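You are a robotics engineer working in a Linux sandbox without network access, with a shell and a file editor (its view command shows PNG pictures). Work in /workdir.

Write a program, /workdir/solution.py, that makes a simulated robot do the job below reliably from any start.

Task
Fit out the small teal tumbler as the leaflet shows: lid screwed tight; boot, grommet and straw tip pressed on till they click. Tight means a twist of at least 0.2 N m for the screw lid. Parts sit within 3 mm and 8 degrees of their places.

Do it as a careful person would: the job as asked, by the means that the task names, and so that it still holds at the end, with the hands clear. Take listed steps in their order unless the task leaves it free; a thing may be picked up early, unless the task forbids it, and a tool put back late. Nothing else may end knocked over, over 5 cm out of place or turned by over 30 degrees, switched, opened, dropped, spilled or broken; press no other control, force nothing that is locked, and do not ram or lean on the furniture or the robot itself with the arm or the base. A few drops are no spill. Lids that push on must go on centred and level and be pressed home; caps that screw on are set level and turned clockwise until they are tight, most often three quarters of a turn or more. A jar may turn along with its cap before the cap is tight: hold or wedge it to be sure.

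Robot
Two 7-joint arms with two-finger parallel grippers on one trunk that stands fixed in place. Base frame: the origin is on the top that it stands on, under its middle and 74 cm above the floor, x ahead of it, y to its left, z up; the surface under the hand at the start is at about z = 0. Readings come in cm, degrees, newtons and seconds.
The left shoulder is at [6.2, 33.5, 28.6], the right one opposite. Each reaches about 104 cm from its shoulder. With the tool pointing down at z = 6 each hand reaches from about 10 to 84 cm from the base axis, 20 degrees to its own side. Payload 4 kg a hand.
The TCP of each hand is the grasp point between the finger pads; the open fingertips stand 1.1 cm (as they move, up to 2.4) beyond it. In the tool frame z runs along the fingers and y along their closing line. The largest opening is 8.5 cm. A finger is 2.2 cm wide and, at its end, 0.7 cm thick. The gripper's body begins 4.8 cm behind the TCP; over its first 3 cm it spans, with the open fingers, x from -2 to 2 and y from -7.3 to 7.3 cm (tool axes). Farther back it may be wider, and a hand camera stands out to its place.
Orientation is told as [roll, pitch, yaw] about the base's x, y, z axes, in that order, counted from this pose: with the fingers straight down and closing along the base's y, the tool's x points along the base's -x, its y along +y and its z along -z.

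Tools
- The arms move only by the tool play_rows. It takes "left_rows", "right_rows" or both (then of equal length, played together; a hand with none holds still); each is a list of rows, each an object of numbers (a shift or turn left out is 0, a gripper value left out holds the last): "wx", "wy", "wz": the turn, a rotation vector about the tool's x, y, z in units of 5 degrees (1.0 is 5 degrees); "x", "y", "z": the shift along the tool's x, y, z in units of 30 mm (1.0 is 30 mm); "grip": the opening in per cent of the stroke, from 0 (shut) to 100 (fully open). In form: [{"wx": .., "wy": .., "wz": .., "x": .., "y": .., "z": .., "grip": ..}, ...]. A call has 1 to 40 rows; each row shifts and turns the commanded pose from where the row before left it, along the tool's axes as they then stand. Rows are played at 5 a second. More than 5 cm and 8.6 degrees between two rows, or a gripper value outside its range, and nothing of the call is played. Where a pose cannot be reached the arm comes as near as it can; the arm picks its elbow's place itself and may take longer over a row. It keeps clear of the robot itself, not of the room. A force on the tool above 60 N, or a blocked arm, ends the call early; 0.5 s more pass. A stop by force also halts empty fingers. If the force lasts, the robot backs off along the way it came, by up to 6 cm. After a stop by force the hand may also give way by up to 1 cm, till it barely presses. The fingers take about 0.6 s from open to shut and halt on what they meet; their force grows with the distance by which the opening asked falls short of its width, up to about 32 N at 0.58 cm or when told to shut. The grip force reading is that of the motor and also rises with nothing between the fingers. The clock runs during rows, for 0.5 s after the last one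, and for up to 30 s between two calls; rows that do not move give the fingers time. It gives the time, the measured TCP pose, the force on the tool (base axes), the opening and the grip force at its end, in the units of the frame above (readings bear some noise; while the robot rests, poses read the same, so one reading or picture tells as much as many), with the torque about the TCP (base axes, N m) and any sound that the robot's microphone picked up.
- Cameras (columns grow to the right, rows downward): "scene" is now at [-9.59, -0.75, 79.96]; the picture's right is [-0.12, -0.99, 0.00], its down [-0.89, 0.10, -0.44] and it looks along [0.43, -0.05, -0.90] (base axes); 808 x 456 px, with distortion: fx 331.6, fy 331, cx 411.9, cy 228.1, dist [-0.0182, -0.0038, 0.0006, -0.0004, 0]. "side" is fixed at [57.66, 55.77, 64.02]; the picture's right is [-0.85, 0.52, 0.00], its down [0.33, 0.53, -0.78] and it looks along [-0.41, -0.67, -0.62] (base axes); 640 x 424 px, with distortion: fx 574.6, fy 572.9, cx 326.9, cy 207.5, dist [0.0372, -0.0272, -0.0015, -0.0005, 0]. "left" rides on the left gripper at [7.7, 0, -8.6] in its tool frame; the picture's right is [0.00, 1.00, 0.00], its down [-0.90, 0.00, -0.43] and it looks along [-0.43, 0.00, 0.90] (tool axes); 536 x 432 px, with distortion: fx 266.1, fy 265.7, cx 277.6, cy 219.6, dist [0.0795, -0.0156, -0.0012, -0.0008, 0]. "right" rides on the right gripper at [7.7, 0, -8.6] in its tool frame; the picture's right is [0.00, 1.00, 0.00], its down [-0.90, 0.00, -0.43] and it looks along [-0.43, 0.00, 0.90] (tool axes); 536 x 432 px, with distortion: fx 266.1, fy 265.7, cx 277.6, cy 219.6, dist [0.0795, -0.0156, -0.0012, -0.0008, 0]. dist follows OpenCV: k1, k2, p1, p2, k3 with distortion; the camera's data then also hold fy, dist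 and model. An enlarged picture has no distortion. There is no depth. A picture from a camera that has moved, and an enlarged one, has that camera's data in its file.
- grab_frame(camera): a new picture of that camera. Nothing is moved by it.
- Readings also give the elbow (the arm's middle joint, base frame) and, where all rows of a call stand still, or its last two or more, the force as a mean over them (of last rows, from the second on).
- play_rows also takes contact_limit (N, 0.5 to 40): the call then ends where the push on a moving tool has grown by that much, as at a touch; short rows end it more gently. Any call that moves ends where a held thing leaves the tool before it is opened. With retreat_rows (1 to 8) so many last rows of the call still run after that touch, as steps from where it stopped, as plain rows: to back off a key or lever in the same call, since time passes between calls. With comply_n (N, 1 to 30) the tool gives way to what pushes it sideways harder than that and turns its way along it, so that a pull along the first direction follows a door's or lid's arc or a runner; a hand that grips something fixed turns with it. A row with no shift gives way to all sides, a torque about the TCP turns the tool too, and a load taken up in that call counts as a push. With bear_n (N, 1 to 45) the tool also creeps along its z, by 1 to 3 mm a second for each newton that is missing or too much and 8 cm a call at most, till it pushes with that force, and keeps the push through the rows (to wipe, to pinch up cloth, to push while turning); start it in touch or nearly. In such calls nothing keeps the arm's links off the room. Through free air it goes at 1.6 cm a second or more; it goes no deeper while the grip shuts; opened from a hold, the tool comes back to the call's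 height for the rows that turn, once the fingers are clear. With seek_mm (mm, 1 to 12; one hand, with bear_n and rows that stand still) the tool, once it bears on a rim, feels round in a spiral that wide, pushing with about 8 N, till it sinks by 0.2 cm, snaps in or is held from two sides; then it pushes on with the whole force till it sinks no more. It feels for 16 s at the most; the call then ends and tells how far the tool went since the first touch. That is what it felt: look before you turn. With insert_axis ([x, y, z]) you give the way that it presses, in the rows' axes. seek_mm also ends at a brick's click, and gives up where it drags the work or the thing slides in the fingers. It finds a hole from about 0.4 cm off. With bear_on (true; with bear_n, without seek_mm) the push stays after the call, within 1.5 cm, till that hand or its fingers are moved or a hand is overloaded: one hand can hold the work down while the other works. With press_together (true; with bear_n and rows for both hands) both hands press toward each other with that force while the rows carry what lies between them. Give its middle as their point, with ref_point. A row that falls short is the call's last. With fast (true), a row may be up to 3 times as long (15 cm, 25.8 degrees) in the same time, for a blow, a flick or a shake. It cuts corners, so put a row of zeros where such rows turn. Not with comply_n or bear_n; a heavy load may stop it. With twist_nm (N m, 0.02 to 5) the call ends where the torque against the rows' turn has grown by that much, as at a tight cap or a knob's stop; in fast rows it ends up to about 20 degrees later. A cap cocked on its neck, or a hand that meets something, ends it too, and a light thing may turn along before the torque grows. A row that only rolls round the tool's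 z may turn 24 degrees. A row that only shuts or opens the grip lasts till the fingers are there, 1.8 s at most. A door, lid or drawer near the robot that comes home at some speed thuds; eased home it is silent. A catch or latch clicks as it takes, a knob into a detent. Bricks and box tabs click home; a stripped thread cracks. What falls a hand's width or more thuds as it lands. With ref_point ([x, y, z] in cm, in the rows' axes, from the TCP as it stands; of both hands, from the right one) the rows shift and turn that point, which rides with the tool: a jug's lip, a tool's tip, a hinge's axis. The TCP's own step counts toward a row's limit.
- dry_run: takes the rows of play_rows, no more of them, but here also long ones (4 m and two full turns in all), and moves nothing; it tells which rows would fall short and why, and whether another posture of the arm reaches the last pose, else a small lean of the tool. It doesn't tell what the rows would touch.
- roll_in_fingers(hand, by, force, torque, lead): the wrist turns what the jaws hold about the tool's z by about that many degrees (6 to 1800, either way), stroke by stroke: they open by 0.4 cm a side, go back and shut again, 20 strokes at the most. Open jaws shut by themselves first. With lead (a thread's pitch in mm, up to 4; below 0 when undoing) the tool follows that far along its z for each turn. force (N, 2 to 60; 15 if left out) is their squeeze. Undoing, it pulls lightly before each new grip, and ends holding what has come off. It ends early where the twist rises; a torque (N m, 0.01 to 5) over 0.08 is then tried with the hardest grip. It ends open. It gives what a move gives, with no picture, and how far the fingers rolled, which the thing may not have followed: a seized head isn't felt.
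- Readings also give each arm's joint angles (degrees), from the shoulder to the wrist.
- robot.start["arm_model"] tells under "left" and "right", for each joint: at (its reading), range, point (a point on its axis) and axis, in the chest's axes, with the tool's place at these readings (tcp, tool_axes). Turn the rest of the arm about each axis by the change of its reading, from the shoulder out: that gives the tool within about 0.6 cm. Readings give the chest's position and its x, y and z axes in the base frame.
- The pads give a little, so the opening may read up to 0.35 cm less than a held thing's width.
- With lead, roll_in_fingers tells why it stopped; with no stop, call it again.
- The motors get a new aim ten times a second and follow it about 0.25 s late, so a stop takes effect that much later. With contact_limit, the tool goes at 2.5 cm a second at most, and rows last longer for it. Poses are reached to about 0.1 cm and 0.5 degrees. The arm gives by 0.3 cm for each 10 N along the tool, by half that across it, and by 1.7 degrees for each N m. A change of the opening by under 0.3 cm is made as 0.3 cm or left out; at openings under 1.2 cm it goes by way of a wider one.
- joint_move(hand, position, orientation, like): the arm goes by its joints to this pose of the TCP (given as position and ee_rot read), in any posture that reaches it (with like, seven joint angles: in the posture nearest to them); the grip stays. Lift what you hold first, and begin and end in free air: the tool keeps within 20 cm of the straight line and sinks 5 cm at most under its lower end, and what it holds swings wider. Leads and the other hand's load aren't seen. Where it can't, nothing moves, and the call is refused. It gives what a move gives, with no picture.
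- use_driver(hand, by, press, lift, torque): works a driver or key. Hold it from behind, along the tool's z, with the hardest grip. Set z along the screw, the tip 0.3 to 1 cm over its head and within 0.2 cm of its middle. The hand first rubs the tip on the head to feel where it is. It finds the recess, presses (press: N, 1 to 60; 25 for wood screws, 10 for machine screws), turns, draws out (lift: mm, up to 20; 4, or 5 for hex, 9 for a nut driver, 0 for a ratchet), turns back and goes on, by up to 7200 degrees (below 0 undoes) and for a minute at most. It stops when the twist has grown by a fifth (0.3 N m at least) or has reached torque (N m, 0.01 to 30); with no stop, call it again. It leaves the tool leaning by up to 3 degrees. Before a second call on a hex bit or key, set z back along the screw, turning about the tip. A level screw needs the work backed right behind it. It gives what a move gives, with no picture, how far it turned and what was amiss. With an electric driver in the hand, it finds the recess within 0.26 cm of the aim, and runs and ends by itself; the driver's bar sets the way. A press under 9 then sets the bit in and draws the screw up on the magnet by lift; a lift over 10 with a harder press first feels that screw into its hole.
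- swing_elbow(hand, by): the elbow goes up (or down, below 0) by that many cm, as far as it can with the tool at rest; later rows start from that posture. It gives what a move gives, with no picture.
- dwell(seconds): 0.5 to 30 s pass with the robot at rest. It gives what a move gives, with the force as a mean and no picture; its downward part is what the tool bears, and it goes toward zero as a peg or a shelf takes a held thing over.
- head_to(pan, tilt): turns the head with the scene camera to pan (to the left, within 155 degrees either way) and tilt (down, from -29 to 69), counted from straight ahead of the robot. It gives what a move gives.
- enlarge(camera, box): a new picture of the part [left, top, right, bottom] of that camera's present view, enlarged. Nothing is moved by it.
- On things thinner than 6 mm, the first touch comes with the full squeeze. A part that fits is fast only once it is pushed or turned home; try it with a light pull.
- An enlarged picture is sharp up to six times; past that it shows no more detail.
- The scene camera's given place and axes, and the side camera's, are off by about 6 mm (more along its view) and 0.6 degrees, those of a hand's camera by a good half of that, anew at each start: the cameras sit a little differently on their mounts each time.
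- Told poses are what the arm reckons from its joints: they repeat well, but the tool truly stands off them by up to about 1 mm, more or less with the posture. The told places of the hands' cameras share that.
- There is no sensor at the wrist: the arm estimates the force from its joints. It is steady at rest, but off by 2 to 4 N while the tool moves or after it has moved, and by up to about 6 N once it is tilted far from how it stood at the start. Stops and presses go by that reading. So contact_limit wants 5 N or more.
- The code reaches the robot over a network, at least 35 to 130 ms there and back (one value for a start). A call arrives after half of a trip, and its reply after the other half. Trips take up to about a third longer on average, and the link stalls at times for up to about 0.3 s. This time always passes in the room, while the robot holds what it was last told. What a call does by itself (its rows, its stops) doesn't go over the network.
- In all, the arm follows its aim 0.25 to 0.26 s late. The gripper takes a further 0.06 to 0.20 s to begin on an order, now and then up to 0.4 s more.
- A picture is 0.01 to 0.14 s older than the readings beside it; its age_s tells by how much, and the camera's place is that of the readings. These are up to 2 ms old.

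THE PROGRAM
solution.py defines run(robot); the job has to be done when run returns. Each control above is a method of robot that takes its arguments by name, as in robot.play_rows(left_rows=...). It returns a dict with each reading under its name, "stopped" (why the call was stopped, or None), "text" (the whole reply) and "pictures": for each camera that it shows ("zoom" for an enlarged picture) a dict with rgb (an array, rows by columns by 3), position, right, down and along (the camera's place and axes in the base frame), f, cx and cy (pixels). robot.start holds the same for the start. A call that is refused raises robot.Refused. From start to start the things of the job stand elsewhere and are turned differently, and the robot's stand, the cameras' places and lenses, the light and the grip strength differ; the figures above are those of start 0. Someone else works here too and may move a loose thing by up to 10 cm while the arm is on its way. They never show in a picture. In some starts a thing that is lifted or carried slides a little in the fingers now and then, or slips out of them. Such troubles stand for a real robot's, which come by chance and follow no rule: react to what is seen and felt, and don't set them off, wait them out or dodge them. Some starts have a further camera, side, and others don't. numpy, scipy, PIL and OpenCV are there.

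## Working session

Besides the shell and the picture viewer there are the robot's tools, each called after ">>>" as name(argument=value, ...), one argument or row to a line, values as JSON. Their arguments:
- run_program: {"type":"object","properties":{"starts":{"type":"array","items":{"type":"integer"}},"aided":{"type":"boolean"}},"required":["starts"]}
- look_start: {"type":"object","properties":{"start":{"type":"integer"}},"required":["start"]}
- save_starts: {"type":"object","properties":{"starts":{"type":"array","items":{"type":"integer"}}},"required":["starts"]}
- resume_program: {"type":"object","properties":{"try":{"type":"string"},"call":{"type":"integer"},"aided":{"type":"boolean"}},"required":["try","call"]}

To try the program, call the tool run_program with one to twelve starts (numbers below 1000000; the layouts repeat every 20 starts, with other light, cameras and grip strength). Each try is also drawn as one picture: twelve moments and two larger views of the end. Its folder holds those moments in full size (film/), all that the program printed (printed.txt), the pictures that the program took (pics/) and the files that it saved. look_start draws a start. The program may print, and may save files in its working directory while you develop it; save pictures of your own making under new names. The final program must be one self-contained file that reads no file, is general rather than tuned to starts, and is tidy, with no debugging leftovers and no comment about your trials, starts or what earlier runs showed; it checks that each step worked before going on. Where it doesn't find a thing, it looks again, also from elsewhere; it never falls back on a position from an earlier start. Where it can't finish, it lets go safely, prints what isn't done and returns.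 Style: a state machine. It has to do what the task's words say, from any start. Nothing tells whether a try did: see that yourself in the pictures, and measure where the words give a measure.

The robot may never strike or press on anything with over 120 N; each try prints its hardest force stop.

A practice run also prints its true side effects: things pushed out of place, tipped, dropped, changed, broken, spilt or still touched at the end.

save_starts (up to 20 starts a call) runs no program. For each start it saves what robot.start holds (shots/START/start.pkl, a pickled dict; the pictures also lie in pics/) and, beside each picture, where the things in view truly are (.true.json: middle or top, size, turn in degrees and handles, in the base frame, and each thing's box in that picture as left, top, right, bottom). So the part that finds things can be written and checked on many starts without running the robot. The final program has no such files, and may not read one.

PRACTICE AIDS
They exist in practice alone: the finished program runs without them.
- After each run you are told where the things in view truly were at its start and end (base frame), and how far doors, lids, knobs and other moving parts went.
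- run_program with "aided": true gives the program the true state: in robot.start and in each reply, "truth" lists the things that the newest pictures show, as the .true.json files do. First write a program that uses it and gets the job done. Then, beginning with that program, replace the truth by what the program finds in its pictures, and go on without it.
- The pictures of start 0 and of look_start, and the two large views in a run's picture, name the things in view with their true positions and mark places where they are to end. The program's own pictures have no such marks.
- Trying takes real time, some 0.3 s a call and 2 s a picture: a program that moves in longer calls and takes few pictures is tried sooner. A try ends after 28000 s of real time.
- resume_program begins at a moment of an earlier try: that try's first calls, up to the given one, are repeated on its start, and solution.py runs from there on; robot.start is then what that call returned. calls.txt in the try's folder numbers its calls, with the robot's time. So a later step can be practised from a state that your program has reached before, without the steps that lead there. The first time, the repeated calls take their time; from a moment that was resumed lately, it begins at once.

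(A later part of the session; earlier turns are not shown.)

```bash
cd /workdir; cat src/46_room.py; cat src/44_find.py
```

```text
# --------------------------------------------------------------------------- what is where

ROUGH = (.5, .5, .3, 8., 8., 8.)        # slack of a fit after a search, ...
LEVEL = (.4, .4, .3, .4, .4, 8.)        # ... of one whose thing lies level, ...
MOUNT = (.6, .6, 1.5, .4, .4, .4)       # ... and of the scene camera on its mount


class Room:
    """All that the robot knows of the table."""

    def __init__(self):
        self.parts = make_parts()
        self.named = {part.name: part for part in self.parts}
        self.boards, self.post, self.leaflet = make_fixtures()
        self.fixtures = self.boards + [self.post, self.leaflet]
        self.holders = {}               # pegs and rails, by the part that was seen on them
        self.mistakes = {}              # by the part: places where a closer look showed nothing
        self.placed = None              # a part on the tumbler that is not yet found to sit right

    def known(self, but=()):
        return [thing for thing in self.fixtures + self.parts if thing.pose is not None and thing not in but]

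    def fitted(self):
        return [part for part in self.parts if part.fitted]

    def stack(self):
        return [part for part in self.parts if part.fitted or part is self.placed]

    def solids(self, but=()):
        bounds = [Solid(shift(0, 72, 50), (100, 10, 50)), Solid(shift(76, 0, 50), (10, 100, 50))]
        if self.leaflet.pose is None:
            bounds.append(Solid(shift(z=9), (100, 100, 9)))
        holders = [solid for part, solid in self.holders.items() if part not in but]
        return bounds + holders + [solid for thing in self.known(but) for solid in thing.solids()]

    def screens(self, but=()):
        return figures(thing for thing in self.known(but) if thing is not self.leaflet)

    @staticmethod
    def trunk(side=None):
        """The robot's own stand, head post and shoulders, without the shoulder on that side."""
        return ([Solid(shift(-1, 0, 6), (9, 3, 6)), rod(5, 0, 6),
                 rod(2.5, 0, 72).moved(shift(z=11) @ turn('y', -11))]
                + [rod(6, 0, 35, 6, 33 * sign) for name, sign in SIDES.items() if name != side])

    def off_boards(self, points):
        """How far the points lie outside the boards, seen from above; below 0 over one."""
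        flat = [Solid(board.pose, (*board.shell[0].half[:2], 999)) for board in self.boards]
        return np.min([solid.distance(points) for solid in flat], 0)

    def middle(self):
        return np.mean([board.pose[:3, 3] for board in self.boards], 0)

    def in_work_area(self, points):
        """Which points lie round the boards, and not under the leaflet."""
        sheet = (points - self.leaflet.pose[:3, 3]) @ self.leaflet.pose[:3, :3]
        hidden = (sheet[:, 0] > -1.5) & (np.abs(sheet[:, 1]) < 25)
        return (points[:, 0] > 5) & (points[:, 0] < 53) & (np.abs(points[:, 1] - self.middle()[1]) < 43) & ~hidden

    # ---- the furniture

    def fixtures_stand(self, view):
        """Is the furniture known, and does the scene camera show the boards where they were?"""
        if any(thing.pose is None for thing in self.fixtures):
            return False
        self.register(view, shift(30), (.6, .6, 0, 0, 0, .3))
        return all(refit(board, board.pose, [view], (.5, .5, .1, .3, .3, 1.5), self.screens([board])).score > 0.4
                   for board in self.boards)

    def find_fixtures(self, view):
        """Looks for the boards, the post and the leaflet in a view of the whole table."""
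        def in_range(points, pose):
            return (points[:, 0] > 8) & (points[:, 0] < 80) & (np.abs(points[:, 1]) < 52)

        def clear_of_boards(points, pose):
            taken = [board.pose[:2, 3] for board in self.boards if board.pose is not None]
            return in_range(points, pose) & np.all([norm(points[:, :2] - at, axis=1) > 16 for at in taken], 0)

        for least in (0.3, 0.4):
            for thing in self.fixtures:
                thing.pose = None
            for board in self.boards:
                self._place(board, view, list(board.attitudes(board.rests, 8.)), clear_of_boards, least)
            self.register(view, view.camera, MOUNT)
        self._place(self.leaflet, view, turn('z', np.arange(-36., 37., 6.)), in_range, 0.4)
        self._place(self.post, view, [shift(z=BOARD_TOP)], lambda points, pose: self.off_boards(points) < 0, 0.15)
        poses = sorted((board.pose for board in self.boards), key=lambda pose: norm((pose - self.post.pose)[:2, 3]))
        for board, pose in zip(self.boards, poses):         # the wider one bears the post
            board.pose = refit(board, pose, [view], (.6, .6, 0, 0, 0, 1.5)).pose
        self.register(view, view.camera, MOUNT)

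    def _place(self, thing, view, poses, allowed, least):
        fits = find(thing, [view], poses, allowed, [(1., 1., .1, .3, .3, 5.)], count=3)
        if not fits or fits[0].merit < least:
            raise Trouble(f'the {thing.name} is not in sight')
        thing.pose = upright(fits[0].pose, poses[0][2, 3])

    def register(self, view, axes, slack):
        """Corrects the scene camera's place by the things whose places are known."""
        fit = Fit(self.screens(), np.eye(4), [view], axes, slack).search().polish()
        view.camera = inv(fit.pose) @ view.camera

    def align(self, views):
        """Moves the furniture to where the hand cameras, the truer ones, show the boards. Returns the change."""
        fit = Fit(figures(self.boards), np.eye(4), views, shift(*self.middle()), (1.3, 1.3, 0, 0, 0, .7),
                  self.screens(self.boards)).search().polish()
        change = fit.pose if fit.score > 0.35 else np.eye(4)
        for thing in self.fixtures:
            thing.pose = change @ thing.pose
        return change

    def review(self, view, centre, but):
        """Corrects the places of the things around a point by a hand camera's view."""
        for thing in self.known(but + self.stack()):
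            if min(solid.distance(centre) for solid in thing.solids()) < 12:
                fit = refit(thing, thing.pose, [view], (.9, .9, .02, .1, .1, 1.5), self.screens([thing]))
                if fit.score > 0.55 and fit.shown > 0.2:
                    change = fit.pose @ inv(thing.pose)
                    thing.pose = fit.pose
                    if thing in self.holders:
                        self.holders[thing] = self.holders[thing].moved(change)

    def crowding(self, points, radius, but):
        """How unfit places on the table are for a thing that needs that much room; 0 is good."""
        gaps = [solid.distance(points + height * UP) - wanted for solid in self.solids(but) + self.trunk()
                for height, wanted in ((1.5, radius), (8., radius + 4))]
        gaps += [norm(points - part.middle(), axis=-1) - radius - 8 for part in self.known(but + self.fixtures)
                 if part.heights(part.pose).min() < 0.6]
        return np.maximum(0, -np.min(gaps, 0))

    def free_spot(self, radius, but, near=(26., 0.)):
        """The place on the table, near the given one, with most room for a thing."""
        points = np.array([(x, y, 0.) for x in range(17, 42) for y in range(-30, 31)])
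        return points[np.argmin(self.crowding(points, radius, but) + norm(points[:, :2] - near, axis=1) / 15)]

    # ---- the tumbler with what is on it

    def cup(self, parts):
        """The parts up to the grommet as one thing."""
        parts = parts[1:2] + parts[:1] + parts[2:6]
        pose = shift(*self.named['boot'].pose[:3, 3])
        cup = Thing('tumbler', parts[0].colour, moved(figures(parts), inv(pose)), [],
                    period=360 if self.named['handle'] in parts else None)
        cup.pose = pose
        return cup

    def move_cup(self, change):
        for part in self.stack():
            part.pose = change @ part.pose

    def cup_shift(self, view, screens, slack):
        """How far from its known place a hand camera shows the tumbler, going by its round parts."""
        round_parts = [part for part in self.fitted()[:6] if part.period is None]
        cup = self.cup(round_parts)
        axes = shift(*cup.pose[:2, 3], min(cup.heights(cup.pose).max(), 14.))
        screens = screens + figures(part for part in self.fitted() if part not in round_parts)
        for play, least in ((slack, 0.38), (1.5, 0.55)):
            fit = Fit(cup.bodies, cup.pose, [view], axes, (play, play, .01, .03, .03, 0.), screens).search().polish()
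            if fit.score > least or fit.shown < 0.2 and play == slack:
                return shift(*fit.step[:2] * (fit.score > 0.45))
        raise Trouble('the tumbler is not where it was')

    def find_cup(self, views):
        """Looks for the tumbler anywhere in the views. Tells whether it is there."""
        cup = self.cup(self.stack())
        fits = find(cup, views, self.resting(cup, cup.rests),
                    lambda points, pose: self.may_lie(cup, points, pose) & self.in_work_area(points),
                    [LEVEL], self.screens(self.parts), count=6)
        if not fits or fits[0].merit < 0.3:
            return False
        level = BOARD_TOP * (self.off_boards(fits[0].pose[:3, 3]) < 0)
        self.move_cup(upright(fits[0].pose, level) @ inv(cup.pose))
        return True

    def look_on_cup(self, part, view):
        """The part's pose on the tumbler: where it is thought to be, or any way up on the top; else None."""
        least, screens = 0.52 if part.name in ('seal', 'lid') else 0.35, self.screens([part])   # these resemble the neck
        close, loose = (refit(part, part.pose, [view], slack, screens, 2000, 0.25)
                        for slack in ((.03, .03, .3, .5, .5, 10.), (.4, .4, .4, 8., 8., 10.)))
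        fit = loose if loose.merit > close.merit + 0.1 else close
        if fit.merit > least + 0.12:
            return fit.pose
        x, y, base = self.named['boot'].pose[:3, 3]
        top = max(other.heights(other.pose).max() for other in self.fitted()[:6])
        poses = [shift(z=base + part.seat + 0.4) @ pose for pose in part.attitudes(lying(0, 20))]
        poses += [shift(z=top - 0.4 - part.heights(pose).min()) @ pose for pose in part.attitudes(part.rests)]
        wide = find(part, [view], poses, lambda points, pose: norm(points[:, :2] - (x, y), axis=1) < 4,
                    [ROUGH], screens, count=8)
        if wide and wide[0].merit > max(fit.merit + 0.15, 0.55):
            return wide[0].pose
        return fit.pose if fit.merit > least else None

    # ---- the loose parts

    def may_lie(self, thing, points, pose):
        """At which points the thing may be, at the height of that pose."""
        off = self.off_boards(points)
        return off < 1.5 if thing.heights(pose).min() > 0.1 else off > -1.5

    def on_peg(self, point):
        """Is the point on a holder? An empty one resembles the small parts."""
        return any(norm(point[:2] - solid.pose[:2, 3]) < 1.3 for solid in self.holders.values())

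    def resting(self, part, rests):
        """The part's poses, at the origin, on the table, on a board and in its holder."""
        poses = [shift(z=part.stand) @ pose for pose in part.attitudes(lying(0))] if part.stand else []
        for pose in part.attitudes(rests):
            poses += [shift(z=level - part.heights(pose).min()) @ pose for level in (0, BOARD_TOP)]
        return poses

    def look_for(self, part, views, rests, near=None, count=4):
        """The best fit of a loose part, if any; near limits the search to (point, distance)."""
        def allowed(points, pose):
            free = self.may_lie(part, points, pose)
            if near:
                return free & (norm(points[:, :2] - near[0][:2], axis=1) < near[1])
            free &= self.in_work_area(points)
            for other in self.known(self.fixtures + [part]):
                if other.colour == part.colour:
                    free &= norm(points - other.middle(), axis=1) > min(part.radius, other.radius)
            for place in self.mistakes.get(part, ()):
                free &= norm(points[:, :2] - place[:2], axis=1) > 2
            return free

        screens = self.screens([part])
        fits = find(part, views, self.resting(part, rests), allowed, [LEVEL, ROUGH], screens, count)
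        fits = [fit for fit in fits if fit.merit > 0.62 or not self.on_peg(part.middle(fit.pose))]
        if near and fits:
            unmoved = refit(part, shift(*near[0] - part.middle()) @ part.pose, views, LEVEL, screens)
            if unmoved.merit > fits[0].merit and unmoved.support > 0.8 * fits[0].support:
                fits = [unmoved]
        if fits and part.name == 'handle':
            pose = aim_bow(part, fits[0].pose, fits[0].views[0], screens)
            if pose is not None:
                return refit(part, pose, fits[0].views, (.1, .1, .1, 1., 1., 1.), screens)
        return fits[0] if fits else None

    def survey(self, views, parts):
        """Looks for these parts on the whole table: first as they usually lie, then any way up.

        A part that does not show is taken to be hidden where it was last seen."""
        last_seen = {part: part.pose for part in parts}
        for part in parts:
            part.pose = None
        for count, least in ((1, 0.55), (None, 0.3)):
            fits = {part: self.look_for(part, views, part.rests[:count]) for part in parts if part.pose is None}
            for part in sorted((p for p in fits if fits[p]), key=lambda p: -fits[p].merit):
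                middle = part.middle(fits[part].pose)
                if any(other.colour == part.colour and norm(other.middle() - middle) < 2.5 for other in self.known()):
                    fits[part] = self.look_for(part, views, part.rests[:count])
                if fits[part] and fits[part].merit > least:
                    self.note(part, self.settled(part, fits[part]))
        for part in parts:
            part.pose = last_seen[part] if part.pose is None else part.pose

    def settled(self, part, fit):
        """The pose, along the fit's line of sight, in which the part best rests on something."""
        middle = part.middle(fit.pose)
        pose, sight = levelled(fit.pose, middle, 6.), middle - fit.views[0].eye
        off, on_end = self.off_boards(middle), abs(pose[2, 2]) > 0.999
        levels = {BOARD_TOP: off < 1.5, 0.: off > -min(part.radius, 1.5)}
        if on_end and part.stand:
            levels = {**(levels if (0, 0) in part.rests else {}), part.stand: off < 0}
        choices = [(fit.merit - 0.08, fit.pose)]
        for level in (level for level, possible in levels.items() if possible):
            rise = level - part.heights(pose).min()
            rested = refit(part, shift(*sight * rise / sight[2]) @ pose, fit.views, at_rest(pose, .15), fit.screens, 500)
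            choices.append((rested.merit + 0.08 * (level == part.stand), rested.pose))
        return max(choices, key=lambda choice: choice[0])[1]

    def note(self, part, pose):
        """Keeps a loose part's pose, and the holder that it shows to be there."""
        if part.name == 'straw':        # its ends look alike
            pose = min(pose, pose @ part.flip, key=lambda pose: norm(pose[:3, 3] - part.foot))
        if part.period is None:
            pose = frame(pose[:3, 3], pose[:3, 2], (1e-3, 0, 1))
        part.pose = pose
        if part.in_holder() and BOARD_TOP < part.stand < 4:
            self.holders[part] = rod(min(part.radius, 2.), 0, part.stand + 0.8, *pose[:2, 3])


def levelled(pose, pivot, limit=4.):
    """The pose, set exactly on end or on its side if it nearly is."""
    error = wrap(between(pose[:3, 2], UP), 90.)
    correction = np.radians(error) * unit(np.cross(pose[:3, 2], UP)) * (abs(error) < limit)
    return nudge(np.r_[pivot, correction]) @ shift(*-pivot) @ pose


def at_rest(pose, play):
    """The slack of a fit whose thing rests at the pose's height."""
    tilt = 0.03 if abs(wrap(between(pose[:3, 2], UP), 90.)) < 0.5 else 2.
    return play, play, 0.01, tilt, tilt, 2.


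def upright(pose, height):
    """The level pose at that height that is nearest to the given one."""
    return shift(*pose[:2, 3], height) @ turn('z', azimuth(pose[:3, 0]))


# --------------------------------------------------------------------------- finding

def slide(view, thing, poses, allowed):
    """Slides the thing's outline, in each of the poses, over the view.

    allowed(points, pose) tells where its middle may be. Yields scores with the best poses."""
    likeness = view.likeness(thing.colour)
    size = thing.radius * view.scale(view.at_height(view.size / 2, BOARD_TOP))
    blur = np.clip(0.06 * size, 1.5, 7.)
    stride, border = int(blur + 0.5), int(1.6 * size) + 1
    layers = np.concatenate([np.maximum(0, 1 - view.edge_distance / (3 * blur)), likeness[None]], dtype=np.float32)
    layers = np.pad(layers, ((0, 0), (border, border), (border, border)))
    strides = np.array([1, layers.shape[2]])
    likely = (cv2.blur(likeness, (border, border)) > 0.02) & (view.edge_distance.min(0) < 0.8 * size)
    pixels = stride * np.argwhere(likely[::stride, ::stride])[:, ::-1]
    cells = (pixels // (0.15 * view.focal)) @ [1, 1000]
    sample = thing.skin[::len(thing.skin) // 60 + 1]

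    def gather(anchors, offsets, layer):
        offsets = np.clip(np.round(offsets), -border, border).astype(int) + border
        return layers.ravel()[(anchors @ strides)[:, None] + offsets @ strides + layer * layers[0].size]

    for pose in poses:
        centre = thing.middle(pose)
        spots = view.at_height(pixels, centre[2])
        free = allowed(spots, pose)
        for cell in np.unique(cells[free]):
            here = np.flatnonzero(free & (cells == cell))
            middle = spots[here].mean(0)
            placed = shift(*middle - centre) @ pose
            bodies, origin = moved(thing.bodies, placed), view.project(middle)
            _, outline, across, weight = view.outline(bodies, thing.radius / 5)
            some = slice(None, None, len(outline) // 50 + 1)
            edges = gather(pixels[here], outline[some] - origin, sector(across[some]))
            skin = carry(placed, sample)
            tint = gather(pixels[here], view.project(skin[in_sight(skin, view.eye, bodies)]) - origin, BINS)
            score = edges @ weight[some] / weight[some].sum() * (0.4 + 0.6 * tint.sum(1) / max(tint.shape[1], 1))
            yield score.max(), shift(*spots[here[np.argmax(score)]] - centre) @ pose


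def colouring(view, thing, pose, screens):
    """The share of the thing's visible surface that has its colour."""
    skin = carry(pose, thing.skin)
    skin = skin[view.shows(skin, moved(thing.bodies, pose) + screens)]
    return view.lookup(view.likeness(thing.colour), view.project(skin)).sum() / max(len(skin), 1)


def refit(thing, pose, views, slack, screens=(), tries=1000, enough=0.6):
    """Fits a thing near the pose, with slack in the base's axes.

    The fit's merit tells how well it matches; it is lower unless enough of the thing shows."""
    axes = shift(*thing.middle(pose))
    fit = Fit(thing.bodies, pose, views, axes, slack, screens).search(tries).polish()
    tint = np.mean([colouring(view, thing, fit.pose, fit.screens) for view in views])
    fit.merit = fit.score * (0.5 + 0.5 * tint) * min(1., fit.shown / enough)
    return fit


def find(thing, views, poses, allowed, slacks, screens=(), count=4):
    """The best few fits of a thing in the views, best first."""
    guesses = [(score, pose, view) for view in views for score, pose in slide(view, thing, poses, allowed)]
    kept = []
    for _, pose, view in sorted(guesses, key=lambda guess: -guess[0]):
        if len(kept) < count and not any(alike(thing, pose, other) for other, _ in kept):
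            kept.append((pose, view))
    fits = [refit(thing, pose, [view], slack, screens) for pose, view in kept for slack in slacks]
    return sorted(fits, key=lambda fit: -fit.merit * fit.support ** 0.5)


def aim_bow(handle, pose, view, screens):
    """The handle's pose, turned about its ring to where the view shows its bow; None if it shows none."""
    bow, screens = handle.bodies[1:], screens + moved(handle.bodies[:1], pose)
    skin, purple = np.concatenate([body.skin(0.3) for body in bow]), view.likeness('purple')

    def tint(turned):
        points = carry(turned, skin)
        points = points[view.shows(points, screens + moved(bow, turned))]
        return view.lookup(purple, view.project(points)).sum() / (len(points) + 15)

    poses = sorted(pose @ turn('z', np.arange(0., 360., 6.)), key=tint)[-14:]
    fits = [Fit(bow, turned, [view], pose, (.03, .03, .03, .5, .5, 3.), screens).search(200).polish()
            for turned in poses]
    best = max(fits, key=lambda fit: fit.score * tint(fit.pose) * min(fit.shown, 0.5))
    return best.pose if best.score * tint(best.pose) > 0.2 and best.shown > 0.2 else None


def alike(thing, a, b):
    apart = thing.middle(a) - thing.middle(b)
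    close = norm(apart) < max(1.5, thing.radius / 2) and abs(apart[2]) < 1.2
    turned = thing.period and abs(wrap(azimuth((inv(a) @ b)[:3, 0]), thing.period)) > 35
    return close and between(a[:3, 2], b[:3, 2]) < 22 and not turned
```

```bash
cd /workdir; cat src/40_vision.py; cat w/vw.py w/lg.sh w/fm.py w/st.py; ls runs | tail -15; ls runs/039_start414 | head -60
```

```text
# --------------------------------------------------------------------------- seeing

BINS = 12       # of the edges' directions
HUES = {'purple': (43., 45., 0.06), 'teal': (148., 36., 0.15), 'pink': (0., 36., 0.12),     # hue, its play, and ...
        'yellow': (-80., 36., 0.15), 'wood': (-58., 36., 0.08)}                             # ... the least saturation


def tints(rgb):
    """The chroma (as complex numbers) and the brightness of a picture, on a log scale."""
    r, g, b = np.moveaxis(np.log(cv2.GaussianBlur(np.asarray(rgb, np.float32), (0, 0), 1.) + 12), -1, 0)
    return (r - g) / 1.414 + 1j * (2 * b - r - g) / 2.449, (r + g + b) / 3


def colour_cast(rgb):
    """The chroma of grey in a picture that shows mostly the table."""
    chroma, light = tints(rgb)
    chroma = chroma[light > np.percentile(light, 40)]
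    return np.median(chroma.real) + 1j * np.median(chroma.imag)


def sector(normals):
    """The bins of edges with these normals."""
    return np.round(azimuth(normals) / 180 * BINS).astype(int) % BINS


def told_camera(picture):
    camera = shift(*picture['position'])
    camera[:3, :3] = np.column_stack([picture[axis] for axis in ('right', 'down', 'along')])
    return camera


class View:
    """An enlarged picture with its camera's pose, its edges and its colours."""

    def __init__(self, picture, camera, cast=0., screens=()):
        self.rgb = np.asarray(picture['rgb'], np.float32)
        self.camera = camera
        self.focal, self.middle = picture['f'], np.array([picture['cx'], picture['cy']])
        self.size = np.array(self.rgb.shape[1::-1])
        self.screens = list(screens)        # bodies that stand in the way
        chroma, light = tints(self.rgb)
        self.chroma, self.light = chroma - cast, light - np.percentile(light, 80)
        self._find_edges()

    @property
    def eye(self):
        return self.camera[:3, 3]

    def _find_edges(self):
        smooth = cv2.GaussianBlur(np.log(self.rgb + 40), (0, 0), 1.2)
        gx, gy = (cv2.Sobel(smooth, -1, dx, 1 - dx) / 8 for dx in (1, 0))
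        xx, yy, xy = (cv2.GaussianBlur((a * b).mean(2), (0, 0), 0.7)
                      for a, b in ((gx, gx), (gy, gy), (gx, gy)))
        strength = np.sqrt((xx + yy + np.hypot(xx - yy, 2 * xy)) / 2)
        angle = np.arctan2(2 * xy, xx - yy) / 2
        v, u = np.indices(angle.shape, np.float32)
        before, after = (cv2.remap(strength, u + k * np.cos(angle), v + k * np.sin(angle),
                                   cv2.INTER_LINEAR, borderMode=cv2.BORDER_REPLICATE) for k in (-1, 1))
        crest = (strength >= before) & (strength > after)
        crest &= strength > max(3.2 * np.median(strength), 0.005)
        _, label, stats, _ = cv2.connectedComponentsWithStats(crest.astype(np.uint8))
        crest &= stats[label, cv2.CC_STAT_AREA] >= 10
        crest[:2, :2] = True
        offset = ((before - after) / np.minimum(before - 2 * strength + after, -1e-9) / 2)[crest].clip(-1, 1)
        across = np.column_stack([np.cos(angle[crest]), np.sin(angle[crest])])
        self.edge_pixels = np.column_stack([u[crest], v[crest]]) + offset[:, None] * across
        self.edge_tree = cKDTree(self._keys(self.edge_pixels, across))
        blank = np.ones((BINS,) + crest.shape, np.uint8)
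        blank[:, crest] = np.abs(wrap(angle[crest] / np.pi * BINS - np.arange(BINS)[:, None], BINS)) > 1.1
        self.edge_distance = np.stack([cv2.distanceTransform(layer, cv2.DIST_L2, 3) for layer in blank])

    @staticmethod
    def _keys(pixels, across):
        double = 2 * np.arctan2(across[:, 1], across[:, 0])
        return np.column_stack([pixels, 4 * np.cos(double), 4 * np.sin(double)])

    def project(self, points):
        local = (points - self.eye) @ self.camera[:3, :3]
        return self.middle + self.focal * local[..., :2] / np.maximum(local[..., 2:], 1e-3)

    def rays(self, pixels):
        slopes = (np.asarray(pixels, float) - self.middle) / self.focal
        return np.concatenate([slopes, np.ones_like(slopes[..., :1])], -1) @ self.camera[:3, :3].T

    def at_height(self, pixels, z):
        rays = self.rays(pixels)
        return self.eye + rays * (z - self.eye[2]) / rays[..., 2:]

    def scale(self, point):
        """Pixels for each cm at that point."""
        return self.focal / max((point - self.eye) @ self.camera[:3, 2], 1.)

    def inside(self, pixels):
        return np.all((pixels > 3) & (pixels < self.size - 4), -1)

    def likeness(self, colour):
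        """How much each pixel looks like that colour, from 0 to 1."""
        if colour == 'dark':
            return np.clip(-self.light / 0.3, 0, 1)
        if colour == 'white':
            return np.clip(self.light / 0.3 + 2.4, 0, 1) * np.clip(3 - np.abs(self.chroma) / 0.06, 0, 1)
        hue, play, least = HUES[colour]
        chroma = self.chroma * np.exp(-1j * np.radians(hue))
        return np.clip((chroma.real - np.abs(chroma.imag) / np.tan(np.radians(play))) / least, 0, 1)

    def outline(self, bodies, spacing):
        """The edges that the bodies turn to the camera: points, pixels, the pixels' normals, weights."""
        rows = np.concatenate([body.outline(self.eye, spacing) for body in bodies])
        rows = rows[in_sight(rows[:, :3] + 0.02 * rows[:, 6:9], self.eye, bodies)]
        pixels = self.project(rows[:, :3])
        along = unit(self.project(rows[:, :3] + 0.01 * rows[:, 3:6]) - pixels)
        return rows[:, :3], pixels, along[:, ::-1] * [1, -1], rows[:, 9]

    def shows(self, points, screens):
        seen = self.inside(self.project(points))
        seen[seen] = in_sight(points[seen] + 0.05 * unit(self.eye - points[seen]), self.eye, self.screens + screens)
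        return seen

    def flow(self, points, axes):
        """How the points' pixels move with a small shift and turn about the given axes."""
        lever = points - axes[:3, 3]
        moves = [np.broadcast_to(a, points.shape) for a in axes[:3, :3].T]
        moves += [np.cross(a, lever) for a in axes[:3, :3].T]
        here = self.project(points)
        return np.stack([(self.project(points + 1e-3 * m) - here) / 1e-3 for m in moves], -1)

    def lookup(self, image, pixels, *layer):
        u, v = ((pixels[..., k] + 0.5).clip(0, self.size[k] - 1).astype(int) for k in (0, 1))
        return image[(*layer, v, u)]


class Fit:
    """Fits the pose of bodies (a list, or a list for each view) to the edges in some views.

    The pose may leave its first guess by shifts along, and turns about, the given axes;
    slack holds the likely size of each (three in cm, three in degrees)."""

    def __init__(self, bodies, guess, views, axes, slack, screens=()):
        self.bodies, self.guess, self.views, self.axes = bodies, guess, views, axes
        self.screens = list(screens)
        self.slack = np.maximum(np.r_[slack[:3], np.radians(slack[3:])], 1e-5)
        self.step = np.zeros(6)
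        self.score = 0.         # the share of the visible outline that lies on edges
        self.shown = 0.         # the share of the outline that is visible
        self.support = 0        # how much of the pictures' edges it explains

    @property
    def pose(self):
        return self.axes @ nudge(self.step) @ inv(self.axes) @ self.guess

    def bodies_in(self, view):
        return moved(self.bodies[view] if isinstance(self.bodies, dict) else self.bodies, self.pose)

    def _outlines(self, spacing):
        axes = self.axes @ shift(*self.step[:3])
        outlines, self.shown = [], 0.
        for view in self.views:
            outline = view.outline(self.bodies_in(view), spacing / view.scale(axes[:3, 3]))
            seen = view.shows(outline[0], self.screens)
            if seen.any():
                points, pixels, across, weight = (values[seen] for values in outline)
                rarity = (np.bincount(sector(across))[sector(across)] + 4.) ** -0.75    # short edges count, too
                outlines.append((view, pixels, across, weight * rarity / rarity.mean(), view.flow(points, axes)))
                self.shown = max(self.shown, seen.mean())
        return outlines

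    def search(self, tries=3000):
        """Looks for the best pose anywhere within the slack, from coarse to fine."""
        chance = np.random.default_rng(0)
        outlines = self._outlines(7.)
        if not outlines:
            return self
        reach = np.sqrt(np.mean(np.concatenate([np.sum(o[4] ** 2, 1) for o in outlines]), 0))
        blur = np.clip(np.max(reach * self.slack) / 9, 2.5, 9.)
        steps = chance.uniform(-2, 2, (tries, 6)) * self.slack - self.step
        steps[0] = 0
        while True:
            score = 0
            for view, pixels, across, weight, flow in outlines:
                some = np.argsort(chance.random(len(weight)) / weight)[:160]
                distance = view.lookup(view.edge_distance, pixels[some] + np.tensordot(steps, flow[some], (1, 2)),
                                       sector(across[some]))
                score = score + np.average(np.exp(-0.5 * (distance / blur) ** 2), 1, weight[some]) / len(outlines)
            score -= 0.004 * np.sum(((self.step + steps) / self.slack) ** 2, 1)
            best = steps[np.argsort(-score)[:40]]
            if blur < 1.3:
                self.step = self.step + best[0]
                return self
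            spread = np.minimum(blur / np.maximum(reach, 1e-6), self.slack / 2)
            steps = np.concatenate([best, (best[:, None] + chance.normal(size=(40, 20, 6)) * spread).reshape(-1, 6)])
            blur *= 0.7

    def polish(self):
        """Draws the outline onto the nearest edges, and scores how much of it lies on one."""
        for tolerance in (3., 2., 1.2):
            outlines = self._outlines(5.)
            if not outlines:
                return self
            change = np.zeros(6)
            for _ in range(4):
                normal, pull = np.diag(self.slack ** -2), -(self.step + change) / self.slack ** 2
                found = total = self.support = 0
                for view, pixels, across, weight, flow in outlines:
                    here = pixels + flow @ change
                    distance, index = view.edge_tree.query(view._keys(here, across))
                    miss = np.sum((view.edge_pixels[index] - here) * across, 1)
                    trust = weight * np.exp(-0.5 * (distance / (1.5 * tolerance)) ** 2 - 0.5 * (miss / tolerance) ** 2)
                    slope = np.einsum('ni,nij->nj', across, flow)
                    normal += slope.T @ (slope * trust[:, None]) / 4
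                    pull += slope.T @ (miss * trust) / 4
                    met = (distance < 3) & (np.abs(miss) < 1.8)
                    found, total = found + weight @ met, total + weight.sum()
                    self.support += len(np.unique(view.edge_pixels[index[met]] // 5 @ [1, 1000]))
                change += np.linalg.solve(normal, pull)
            self.step = self.step + change
        self.score = found / (total + 5)
        return self


import glob,pickle,sys,os,json,cv2,numpy as np
for _f in sorted(glob.glob('/workdir/src/[0-6]*.py')): exec(compile(open(_f).read(),_f,'exec'))
np.set_printoptions(precision=2,suppress=True,linewidth=200)
NAME=dict(boot='silicone boot',tumbler='small teal tumbler',handle='ring handle',seal='seal ring',lid='screw lid',grommet='straw grommet',straw='drinking straw',daisy='daisy topper',tip='straw tip')
def rundir(r): return sorted(glob.glob(f'/workdir/runs/{r}*'))[0]
def load(r,n):
    d=rundir(r); ids=sorted(int(x[-8:-4]) for x in glob.glob(d+'/view_*.pkl'))
    pics=sorted(glob.glob(d+'/pics/*_zoom.png'),key=lambda s:int(os.path.basename(s).split('_')[0]))
    D=pickle.load(open(f'{d}/view_{n:04d}.pkl','rb')); rgb=cv2.imread(pics[ids.index(n)-len(ids)])[...,::-1]
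    scr=[b for p,o,h in D['tools'].values() for b in moved(finger_blocks(o),p)] if D['camera'][2,3]<70 else []
    v=View(dict(rgb=rgb,f=D['f'],cx=D['middle'][0],cy=D['middle'][1]),D['camera'],D['cast'],scr); v.im=rgb[...,::-1].copy(); v.k=0
    room=Room()
    for i,t in enumerate(room.fixtures+room.parts): t.pose=D['poses'][t.name+str(i)*(t.name=='board')]
    for p in room.parts: p.fitted=p.name in D.get('fitted',())
    return v,room,D
def draw(v,bodies,screens=()):
    P,px,_,w=v.outline(bodies,5/v.scale(bodies[0].pose[:3,3])); s=v.shows(P,list(screens))
    for q in px[s]: cv2.circle(v.im,(int(round(q[0])),int(round(q[1]))),1,((0,0,255),(0,255,0),(255,80,0),(0,220,255))[v.k%4],-1)
    v.k+=1
def show(vs,cols=3,W=480):
    ims=[getattr(v,'im',v) for v in vs]; ims=[cv2.resize(i,(W,int(i.shape[0]*W/i.shape[1])),interpolation=cv2.INTER_AREA) for i in ims]
    H=max(i.shape[0] for i in ims); ims=[np.pad(i,((0,H-i.shape[0]),(0,0),(0,0))) for i in ims]
    while len(ims)%cols: ims.append(ims[0]*0)
    cv2.imwrite('/workdir/w/m.png',np.vstack([np.hstack(ims[k:k+cols]) for k in range(0,len(ims),cols)]))
def err(part,pose,D):
    t=D['truth'].get(NAME[part.name])
    return f"{part.name} err {part.middle(pose)-t['centre']} tilt {between(pose[:3,2],UP):.0f}/{t['tilt']}" if t else f'{part.name} {part.middle(pose)}'
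#!/bin/bash
# lg.sh RUN [from] [to] [v]: compact log
d=$(ls -d /workdir/runs/$1* | head -1)
python3 - "$d/log.txt" "${2:-0}" "${3:-99999}" "${4:-}" <<'P'
import sys,re
f,a,b,v=sys.argv[1],int(sys.argv[2]),int(sys.argv[3]),sys.argv[4]; n=0
for l in open(f):
    l=l.rstrip(); m=re.match(r'  (\d+) ',l)
    if m: n=int(m[1])
    if not a<=n<=b: continue
    if m and 'v' not in v:
        if 'enlarge' in l: print(' ',n,'look',l.split()[2]); continue
        if not re.search(r'heard|reach|stop|force|touch|twist|block|grip0\.0|left the',l.split(' w=')[-1]+l[:22]): continue
    if m and ' joint ' in l and 'j' not in v and l.rstrip()[-1].isdigit(): continue
    if l.startswith('   after') and re.match(r'   after (next|recover|survey|prepare)',l): continue
    if l.startswith('== next') or 'fit review' in l and 'r' not in v or 'fit calibrate' in l or 'fit register' in l: continue
    l=re.sub(r"stopped in row (\d+).*",r"STOP\1",l).replace("{'contact_limit':","{c"); l=re.sub(r" age \d+| Mz=\S+","",l); l=re.sub(r'\[ +','[',l); l=re.sub(r' +\]',']',l); l=re.sub(r'(?<=\S) +',' ',l).replace(', ',',').replace("'",'')
    print(l[:260])
P
import sys,cv2,glob,numpy as np
# fm.py cols W run:ids ...   montage of fit overlays (prefix p for raw pictures)
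cols,W=int(sys.argv[1]),int(sys.argv[2]); ims=[]
for a in sys.argv[3:]:
    run,ids=a.split(':'); d=sorted(glob.glob(f'runs/{run}*'))[0]
    for i in ids.split(','):
        if i.startswith('f'): f=sorted(glob.glob(f'{d}/film/*'))[int(i[1:])]
        elif i.startswith('p'): f=sorted(glob.glob(f'{d}/pics/*_zoom.*g')+glob.glob(f'{d}/pics/*zoom*.png'),key=lambda s:s)[[int(x[-8:-4]) for x in sorted(glob.glob(d+'/view_*.pkl'))].index(int(i[1:]))]
        else: f=f'{d}/fit_{int(i):04d}.jpg'
        im=cv2.imread(f); im=cv2.resize(im,(W,int(im.shape[0]*W/im.shape[1])),interpolation=cv2.INTER_AREA)
        cv2.putText(im,f'{run}:{i}',(4,14),0,.45,(255,255,0),1); ims.append(im)
H=max(i.shape[0] for i in ims); ims=[np.pad(i,((0,H-i.shape[0]),(0,0),(0,0))) for i in ims]
while len(ims)%cols: ims.append(ims[0]*0)
cv2.imwrite('w/m.png',np.vstack([np.hstack(ims[k:k+cols]) for k in range(0,len(ims),cols)]))
import glob,pickle,io,time,sys,numpy as np
for _f in sorted(glob.glob('/workdir/src/[0-7]*.py')): exec(compile(open(_f).read(),_f,'exec'))
np.set_printoptions(legacy="1.25",precision=2,suppress=True,linewidth=200)
def state(r,n):
    f=sorted(glob.glob(f'/workdir/runs/{r}*/state_{n:04d}_*.pkl'),key=__import__('os').path.getmtime)[-1]
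    start={f'{s}_{k}':[0,0,0] for s in SIDES for k in('position','ee_rot')}
    job=Job(SimpleNamespace(start=start)); objs=[job, job.link, job.room, *job.arms, *job.room.fixtures, *job.room.parts]
    class U(pickle.Unpickler):
        def persistent_load(self,k):
            if isinstance(k,int): return objs[k]
            return globals()[k[1]] if k[0]=='c' else State[k[1]] if k[0]=='s' else job.room.parts[k[1]].grasps[min(k[2],len(job.room.parts[k[1]].grasps)-1)]
    for o,d in zip(objs,U(open(f,'rb')).load()[1]): vars(o).update(d)
    return job
def put(arm,q):
    T=forward(arm.side,q)[2]; R=arm.link.readings; s=arm.side
    R[s+'_joint angles']=q; R[s+'_position']=T[:3,3]; R[s+'_ee_rot']=Rotation.from_matrix((T@HANG)[:3,:3]).as_euler('xyz',degrees=True); arm.aim=T
037_start410
037_start411
038_start404
039_start412
039_start413
039_start414
039_start415
039_start416
039_start417
039_start418
039_start419
039_start422
039_start423
039_start425
039_start428
calls.txt
film
film.png
fit_0010.jpg
fit_0012.jpg
fit_0014.jpg
fit_0017.jpg
fit_0019.jpg
fit_0021.jpg
fit_0024.jpg
fit_0025.jpg
fit_0026.jpg
fit_0027.jpg
fit_0028.jpg
fit_0033.jpg
fit_0036.jpg
fit_0040.jpg
fit_0044.jpg
fit_0048.jpg
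fit_0053.jpg
fit_0060.jpg
fit_0071.jpg
fit_0073.jpg
fit_0098.jpg
fit_0116.jpg
fit_0119.jpg
fit_0125.jpg
fit_0132.jpg
fit_0140.jpg
fit_0142.jpg
fit_0163.jpg
fit_0168.jpg
fit_0171.jpg
fit_0179.jpg
fit_0190.jpg
fit_0191.jpg
fit_0192.jpg
fit_0193.jpg
fit_0194.jpg
fit_0200.jpg
fit_0210.jpg
fit_0219.jpg
fit_0221.jpg
fit_0234.jpg
fit_0237.jpg
fit_0241.jpg
fit_0249.jpg
fit_0251.jpg
fit_0262.jpg
fit_0266.jpg
fit_0282.jpg
fit_0294.jpg
fit_0304.jpg
fit_0330.jpg
fit_0334.jpg
fit_0335.jpg
fit_0338.jpg
fit_0346.jpg
fit_0348.jpg
fit_0368.jpg
```

```bash
cd /workdir; w/lg.sh 039_start414 20 60; python3 w/fm.py 2 640 039_start414:24,25,26,27
```

```text
  21 look right
== survey boot [21]
  24 look scene
  25 look left
  26 look right
     fit align score 0.16 shown 0.52 step [2.44 1.53 -0.] [-0. -0. -0.62]
  27 look scene
  28 look scene
     look_for 0.60 boot at [18.01 8.7 1.26] err [0.91 -3.1 -0.04] tilt 13.2/0
     look_for 0.74 tumbler at [32.16 23.6 2.49] err [1.06 -2.8 -2.11] tilt 86.2/90
     fit look_for:handle score 0.69 shown 0.90 step [-0.01 0.01 -0.03] [0.02 0.31 0.07]
     look_for 0.64 handle at [18.65 24.18 5.86] err [0.55 -3.62 -0.04] tilt 5.2/0
     look_for 0.81 seal at [19.44 34.25 2.09] err [0.84 -3.45 -0.81] tilt 5.3/0
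     look_for 0.82 lid at [31.27 -11.06 0.92] err [1.27 -2.26 -1.88] tilt 3.1/0
     look_for 0.73 grommet at [19.11 -3.93 1.94] err [0.91 -2.43 -0.06] tilt 0.4/0
     look_for 0.85 straw at [26.76 -16.01 9.02] err [0.76 -1.81 -0.08] tilt 1.1/0
     look_for 0.72 daisy at [17.75 -9.04 3.07] err [1.05 -2.24 -0.13] tilt 1.2/0
     look_for 0.85 tip at [16.25 -14.14 3.91] err [1.15 -2.04 0.01] tilt 4.5/0
     fit settled:straw score 0.74 shown 0.89 step [0.03 0.01 0.] [-0. 0. -0.]
     fit settled:tip score 0.79 shown 1.00 step [0.1 -0.01 0.] [0. 0. -0.]
     fit settled:tip score 0.79 shown 1.00 step [0.09 -0.01 0.] [0. -0. -0.]
     fit settled:lid score 0.65 shown 1.00 step [-0.04 0.03 -0.] [0. 0. -0.]
     fit settled:lid score 0.91 shown 0.80 step [-0. 0.01 -0.] [0. 0. -0.]
     fit settled:seal score 0.78 shown 1.00 step [0.02 0.04 -0.] [-0. 0. 0.]
     fit settled:seal score 0.57 shown 1.00 step [0.03 0.09 0.] [-0. 0. -0.]
     fit settled:tumbler score 0.59 shown 1.00 step [0.28 0.27 0.] [-0. 0. 0.47]
     fit settled:grommet score 0.66 shown 1.00 step [0.01 0. -0.] [0. 0. 0.]
     fit settled:grommet score 0.75 shown 0.94 step [0.02 -0. -0.] [0. -0. -0.]
     fit settled:daisy score 0.69 shown 1.00 step [0.01 -0.01 -0.] [-0. 0. 0.14]
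     fit settled:daisy score 0.71 shown 1.00 step [0. -0.01 -0.] [-0. 0. 0.1]
     fit settled:handle score 0.37 shown 1.00 step [0.16 0.29 0.] [-0. 0. -1.18]
     fit settled:boot score 0.64 shown 1.00 step [0.02 0.01 -0.] [-0.66 0.15 -0.11]
== inspect boot [28]
  33 look left
     fit look_for:boot score 0.03 shown 1.00 step [-0.1 0.42 -0.05] [-0. -0.01 0.51]
     look_for 0.80 boot at [17.01 11.67 1.2] err [-0.09 -0.13 -0.1] tilt 0.1/0
     fit settled:boot score 0.80 shown 1.00 step [0.01 0. -0.] [-0. 0. -0.]
!! boot: it lies elsewhere
   after inspect cpu 1.8: boot at [16.99 11.66 1.27] err [-0.11 -0.14 -0.03] tilt 0.0/0
== inspect boot [33]
  36 look left
     fit look_for:boot score 0.81 shown 1.00 step [0.09 0.01 -0.08] [0.02 -0.1 0.02]
     look_for 0.81 boot at [17.09 11.67 1.2] err [-0.01 -0.13 -0.1] tilt 0.1/0
     fit settled:boot score 0.80 shown 1.00 step [0.01 0. -0.] [-0. 0. 0.]
   after inspect cpu 1.9: boot at [17.06 11.66 1.27] err [-0.04 -0.14 -0.03] tilt 0.0/0
== inspect tumbler [36]
  40 look left
     fit look_for:tumbler score 0.10 shown 0.89 step [0.18 0. 0.17] [0.01 -0.04 -8.38]
     look_for 0.74 tumbler at [31.09 26.18 4.71] err [-0.01 -0.22 0.11] tilt 89.1/90
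     fit settled:tumbler score 0.74 shown 1.00 step [-0.02 -0.01 -0.] [-0. 0. -0.23]
!! tumbler: it lies elsewhere
   after inspect cpu 2.8: tumbler at [31.07 26.18 4.7] err [-0.03 -0.22 0.1] tilt 90.0/90
== inspect tumbler [40]
  44 look left
     fit look_for:tumbler score 0.76 shown 1.00 step [-0.12 0.05 -0.07] [-0.07 0.12 0.12]
     look_for 0.72 tumbler at [30.95 26.23 4.62] err [-0.15 -0.17 0.02] tilt 89.8/90
     fit settled:tumbler score 0.71 shown 1.00 step [-0. -0.01 -0.] [-0. 0. -0.08]
   after inspect cpu 2.4: tumbler at [30.91 26.22 4.69] err [-0.19 -0.18 0.09] tilt 90.0/90
== pick tumbler [44]
  48 look left
     fit pick:tumbler score 0.61 shown 1.00 step [0.13 -0.03 -0.02] [-0.01 0.01 0.16]
  51 l grip0.0 t=90.8 p=[31.46,26.14,5.55] r=[15.3,0.0,29.7] F=[0.4,-2.7,2.7] w=5.75 T[31.2,26.3,4.7]/90
   after pick cpu 0.8: tumbler at [31. 26.26 8.7] err [-0.1 -0.04 0.1] tilt 90.1/90
== hand_over tumbler [52]
  53 look left
     fit see_hold score 0.58 shown 0.95 step [0.01 -0.17 0.] [-0.2 0.94 0.3]
     fit see_hold score 0.58 shown 0.95 step [0.01 -0.16 0.] [-1.41 0.98 0.33]
     fit see_hold score 0.27 shown 0.95 step [-0.59 -0.24 0.61] [-1.83 -21.33 3.26]
     fit see_hold score 0.26 shown 0.93 step [-0.56 -0.07 -0.22] [-0.59 23.81 -0.61]
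     fit see_hold score 0.13 shown 1.00 step [-0.75 -0.16 0.] [0.51 -21.99 7.79]
     fit see_hold score 0.29 shown 0.57 step [-0.41 0.15 0.26] [-4.14 -3.15 12.53]
  60 look right
     fit see_hold score 0.68 shown 1.00 step [0.02 0.26 0.] [0.03 0.4 0.02]
     fit see_hold score 0.65 shown 1.00 step [0.08 0.27 -0.15] [2.41 -0.54 -0.26]
```

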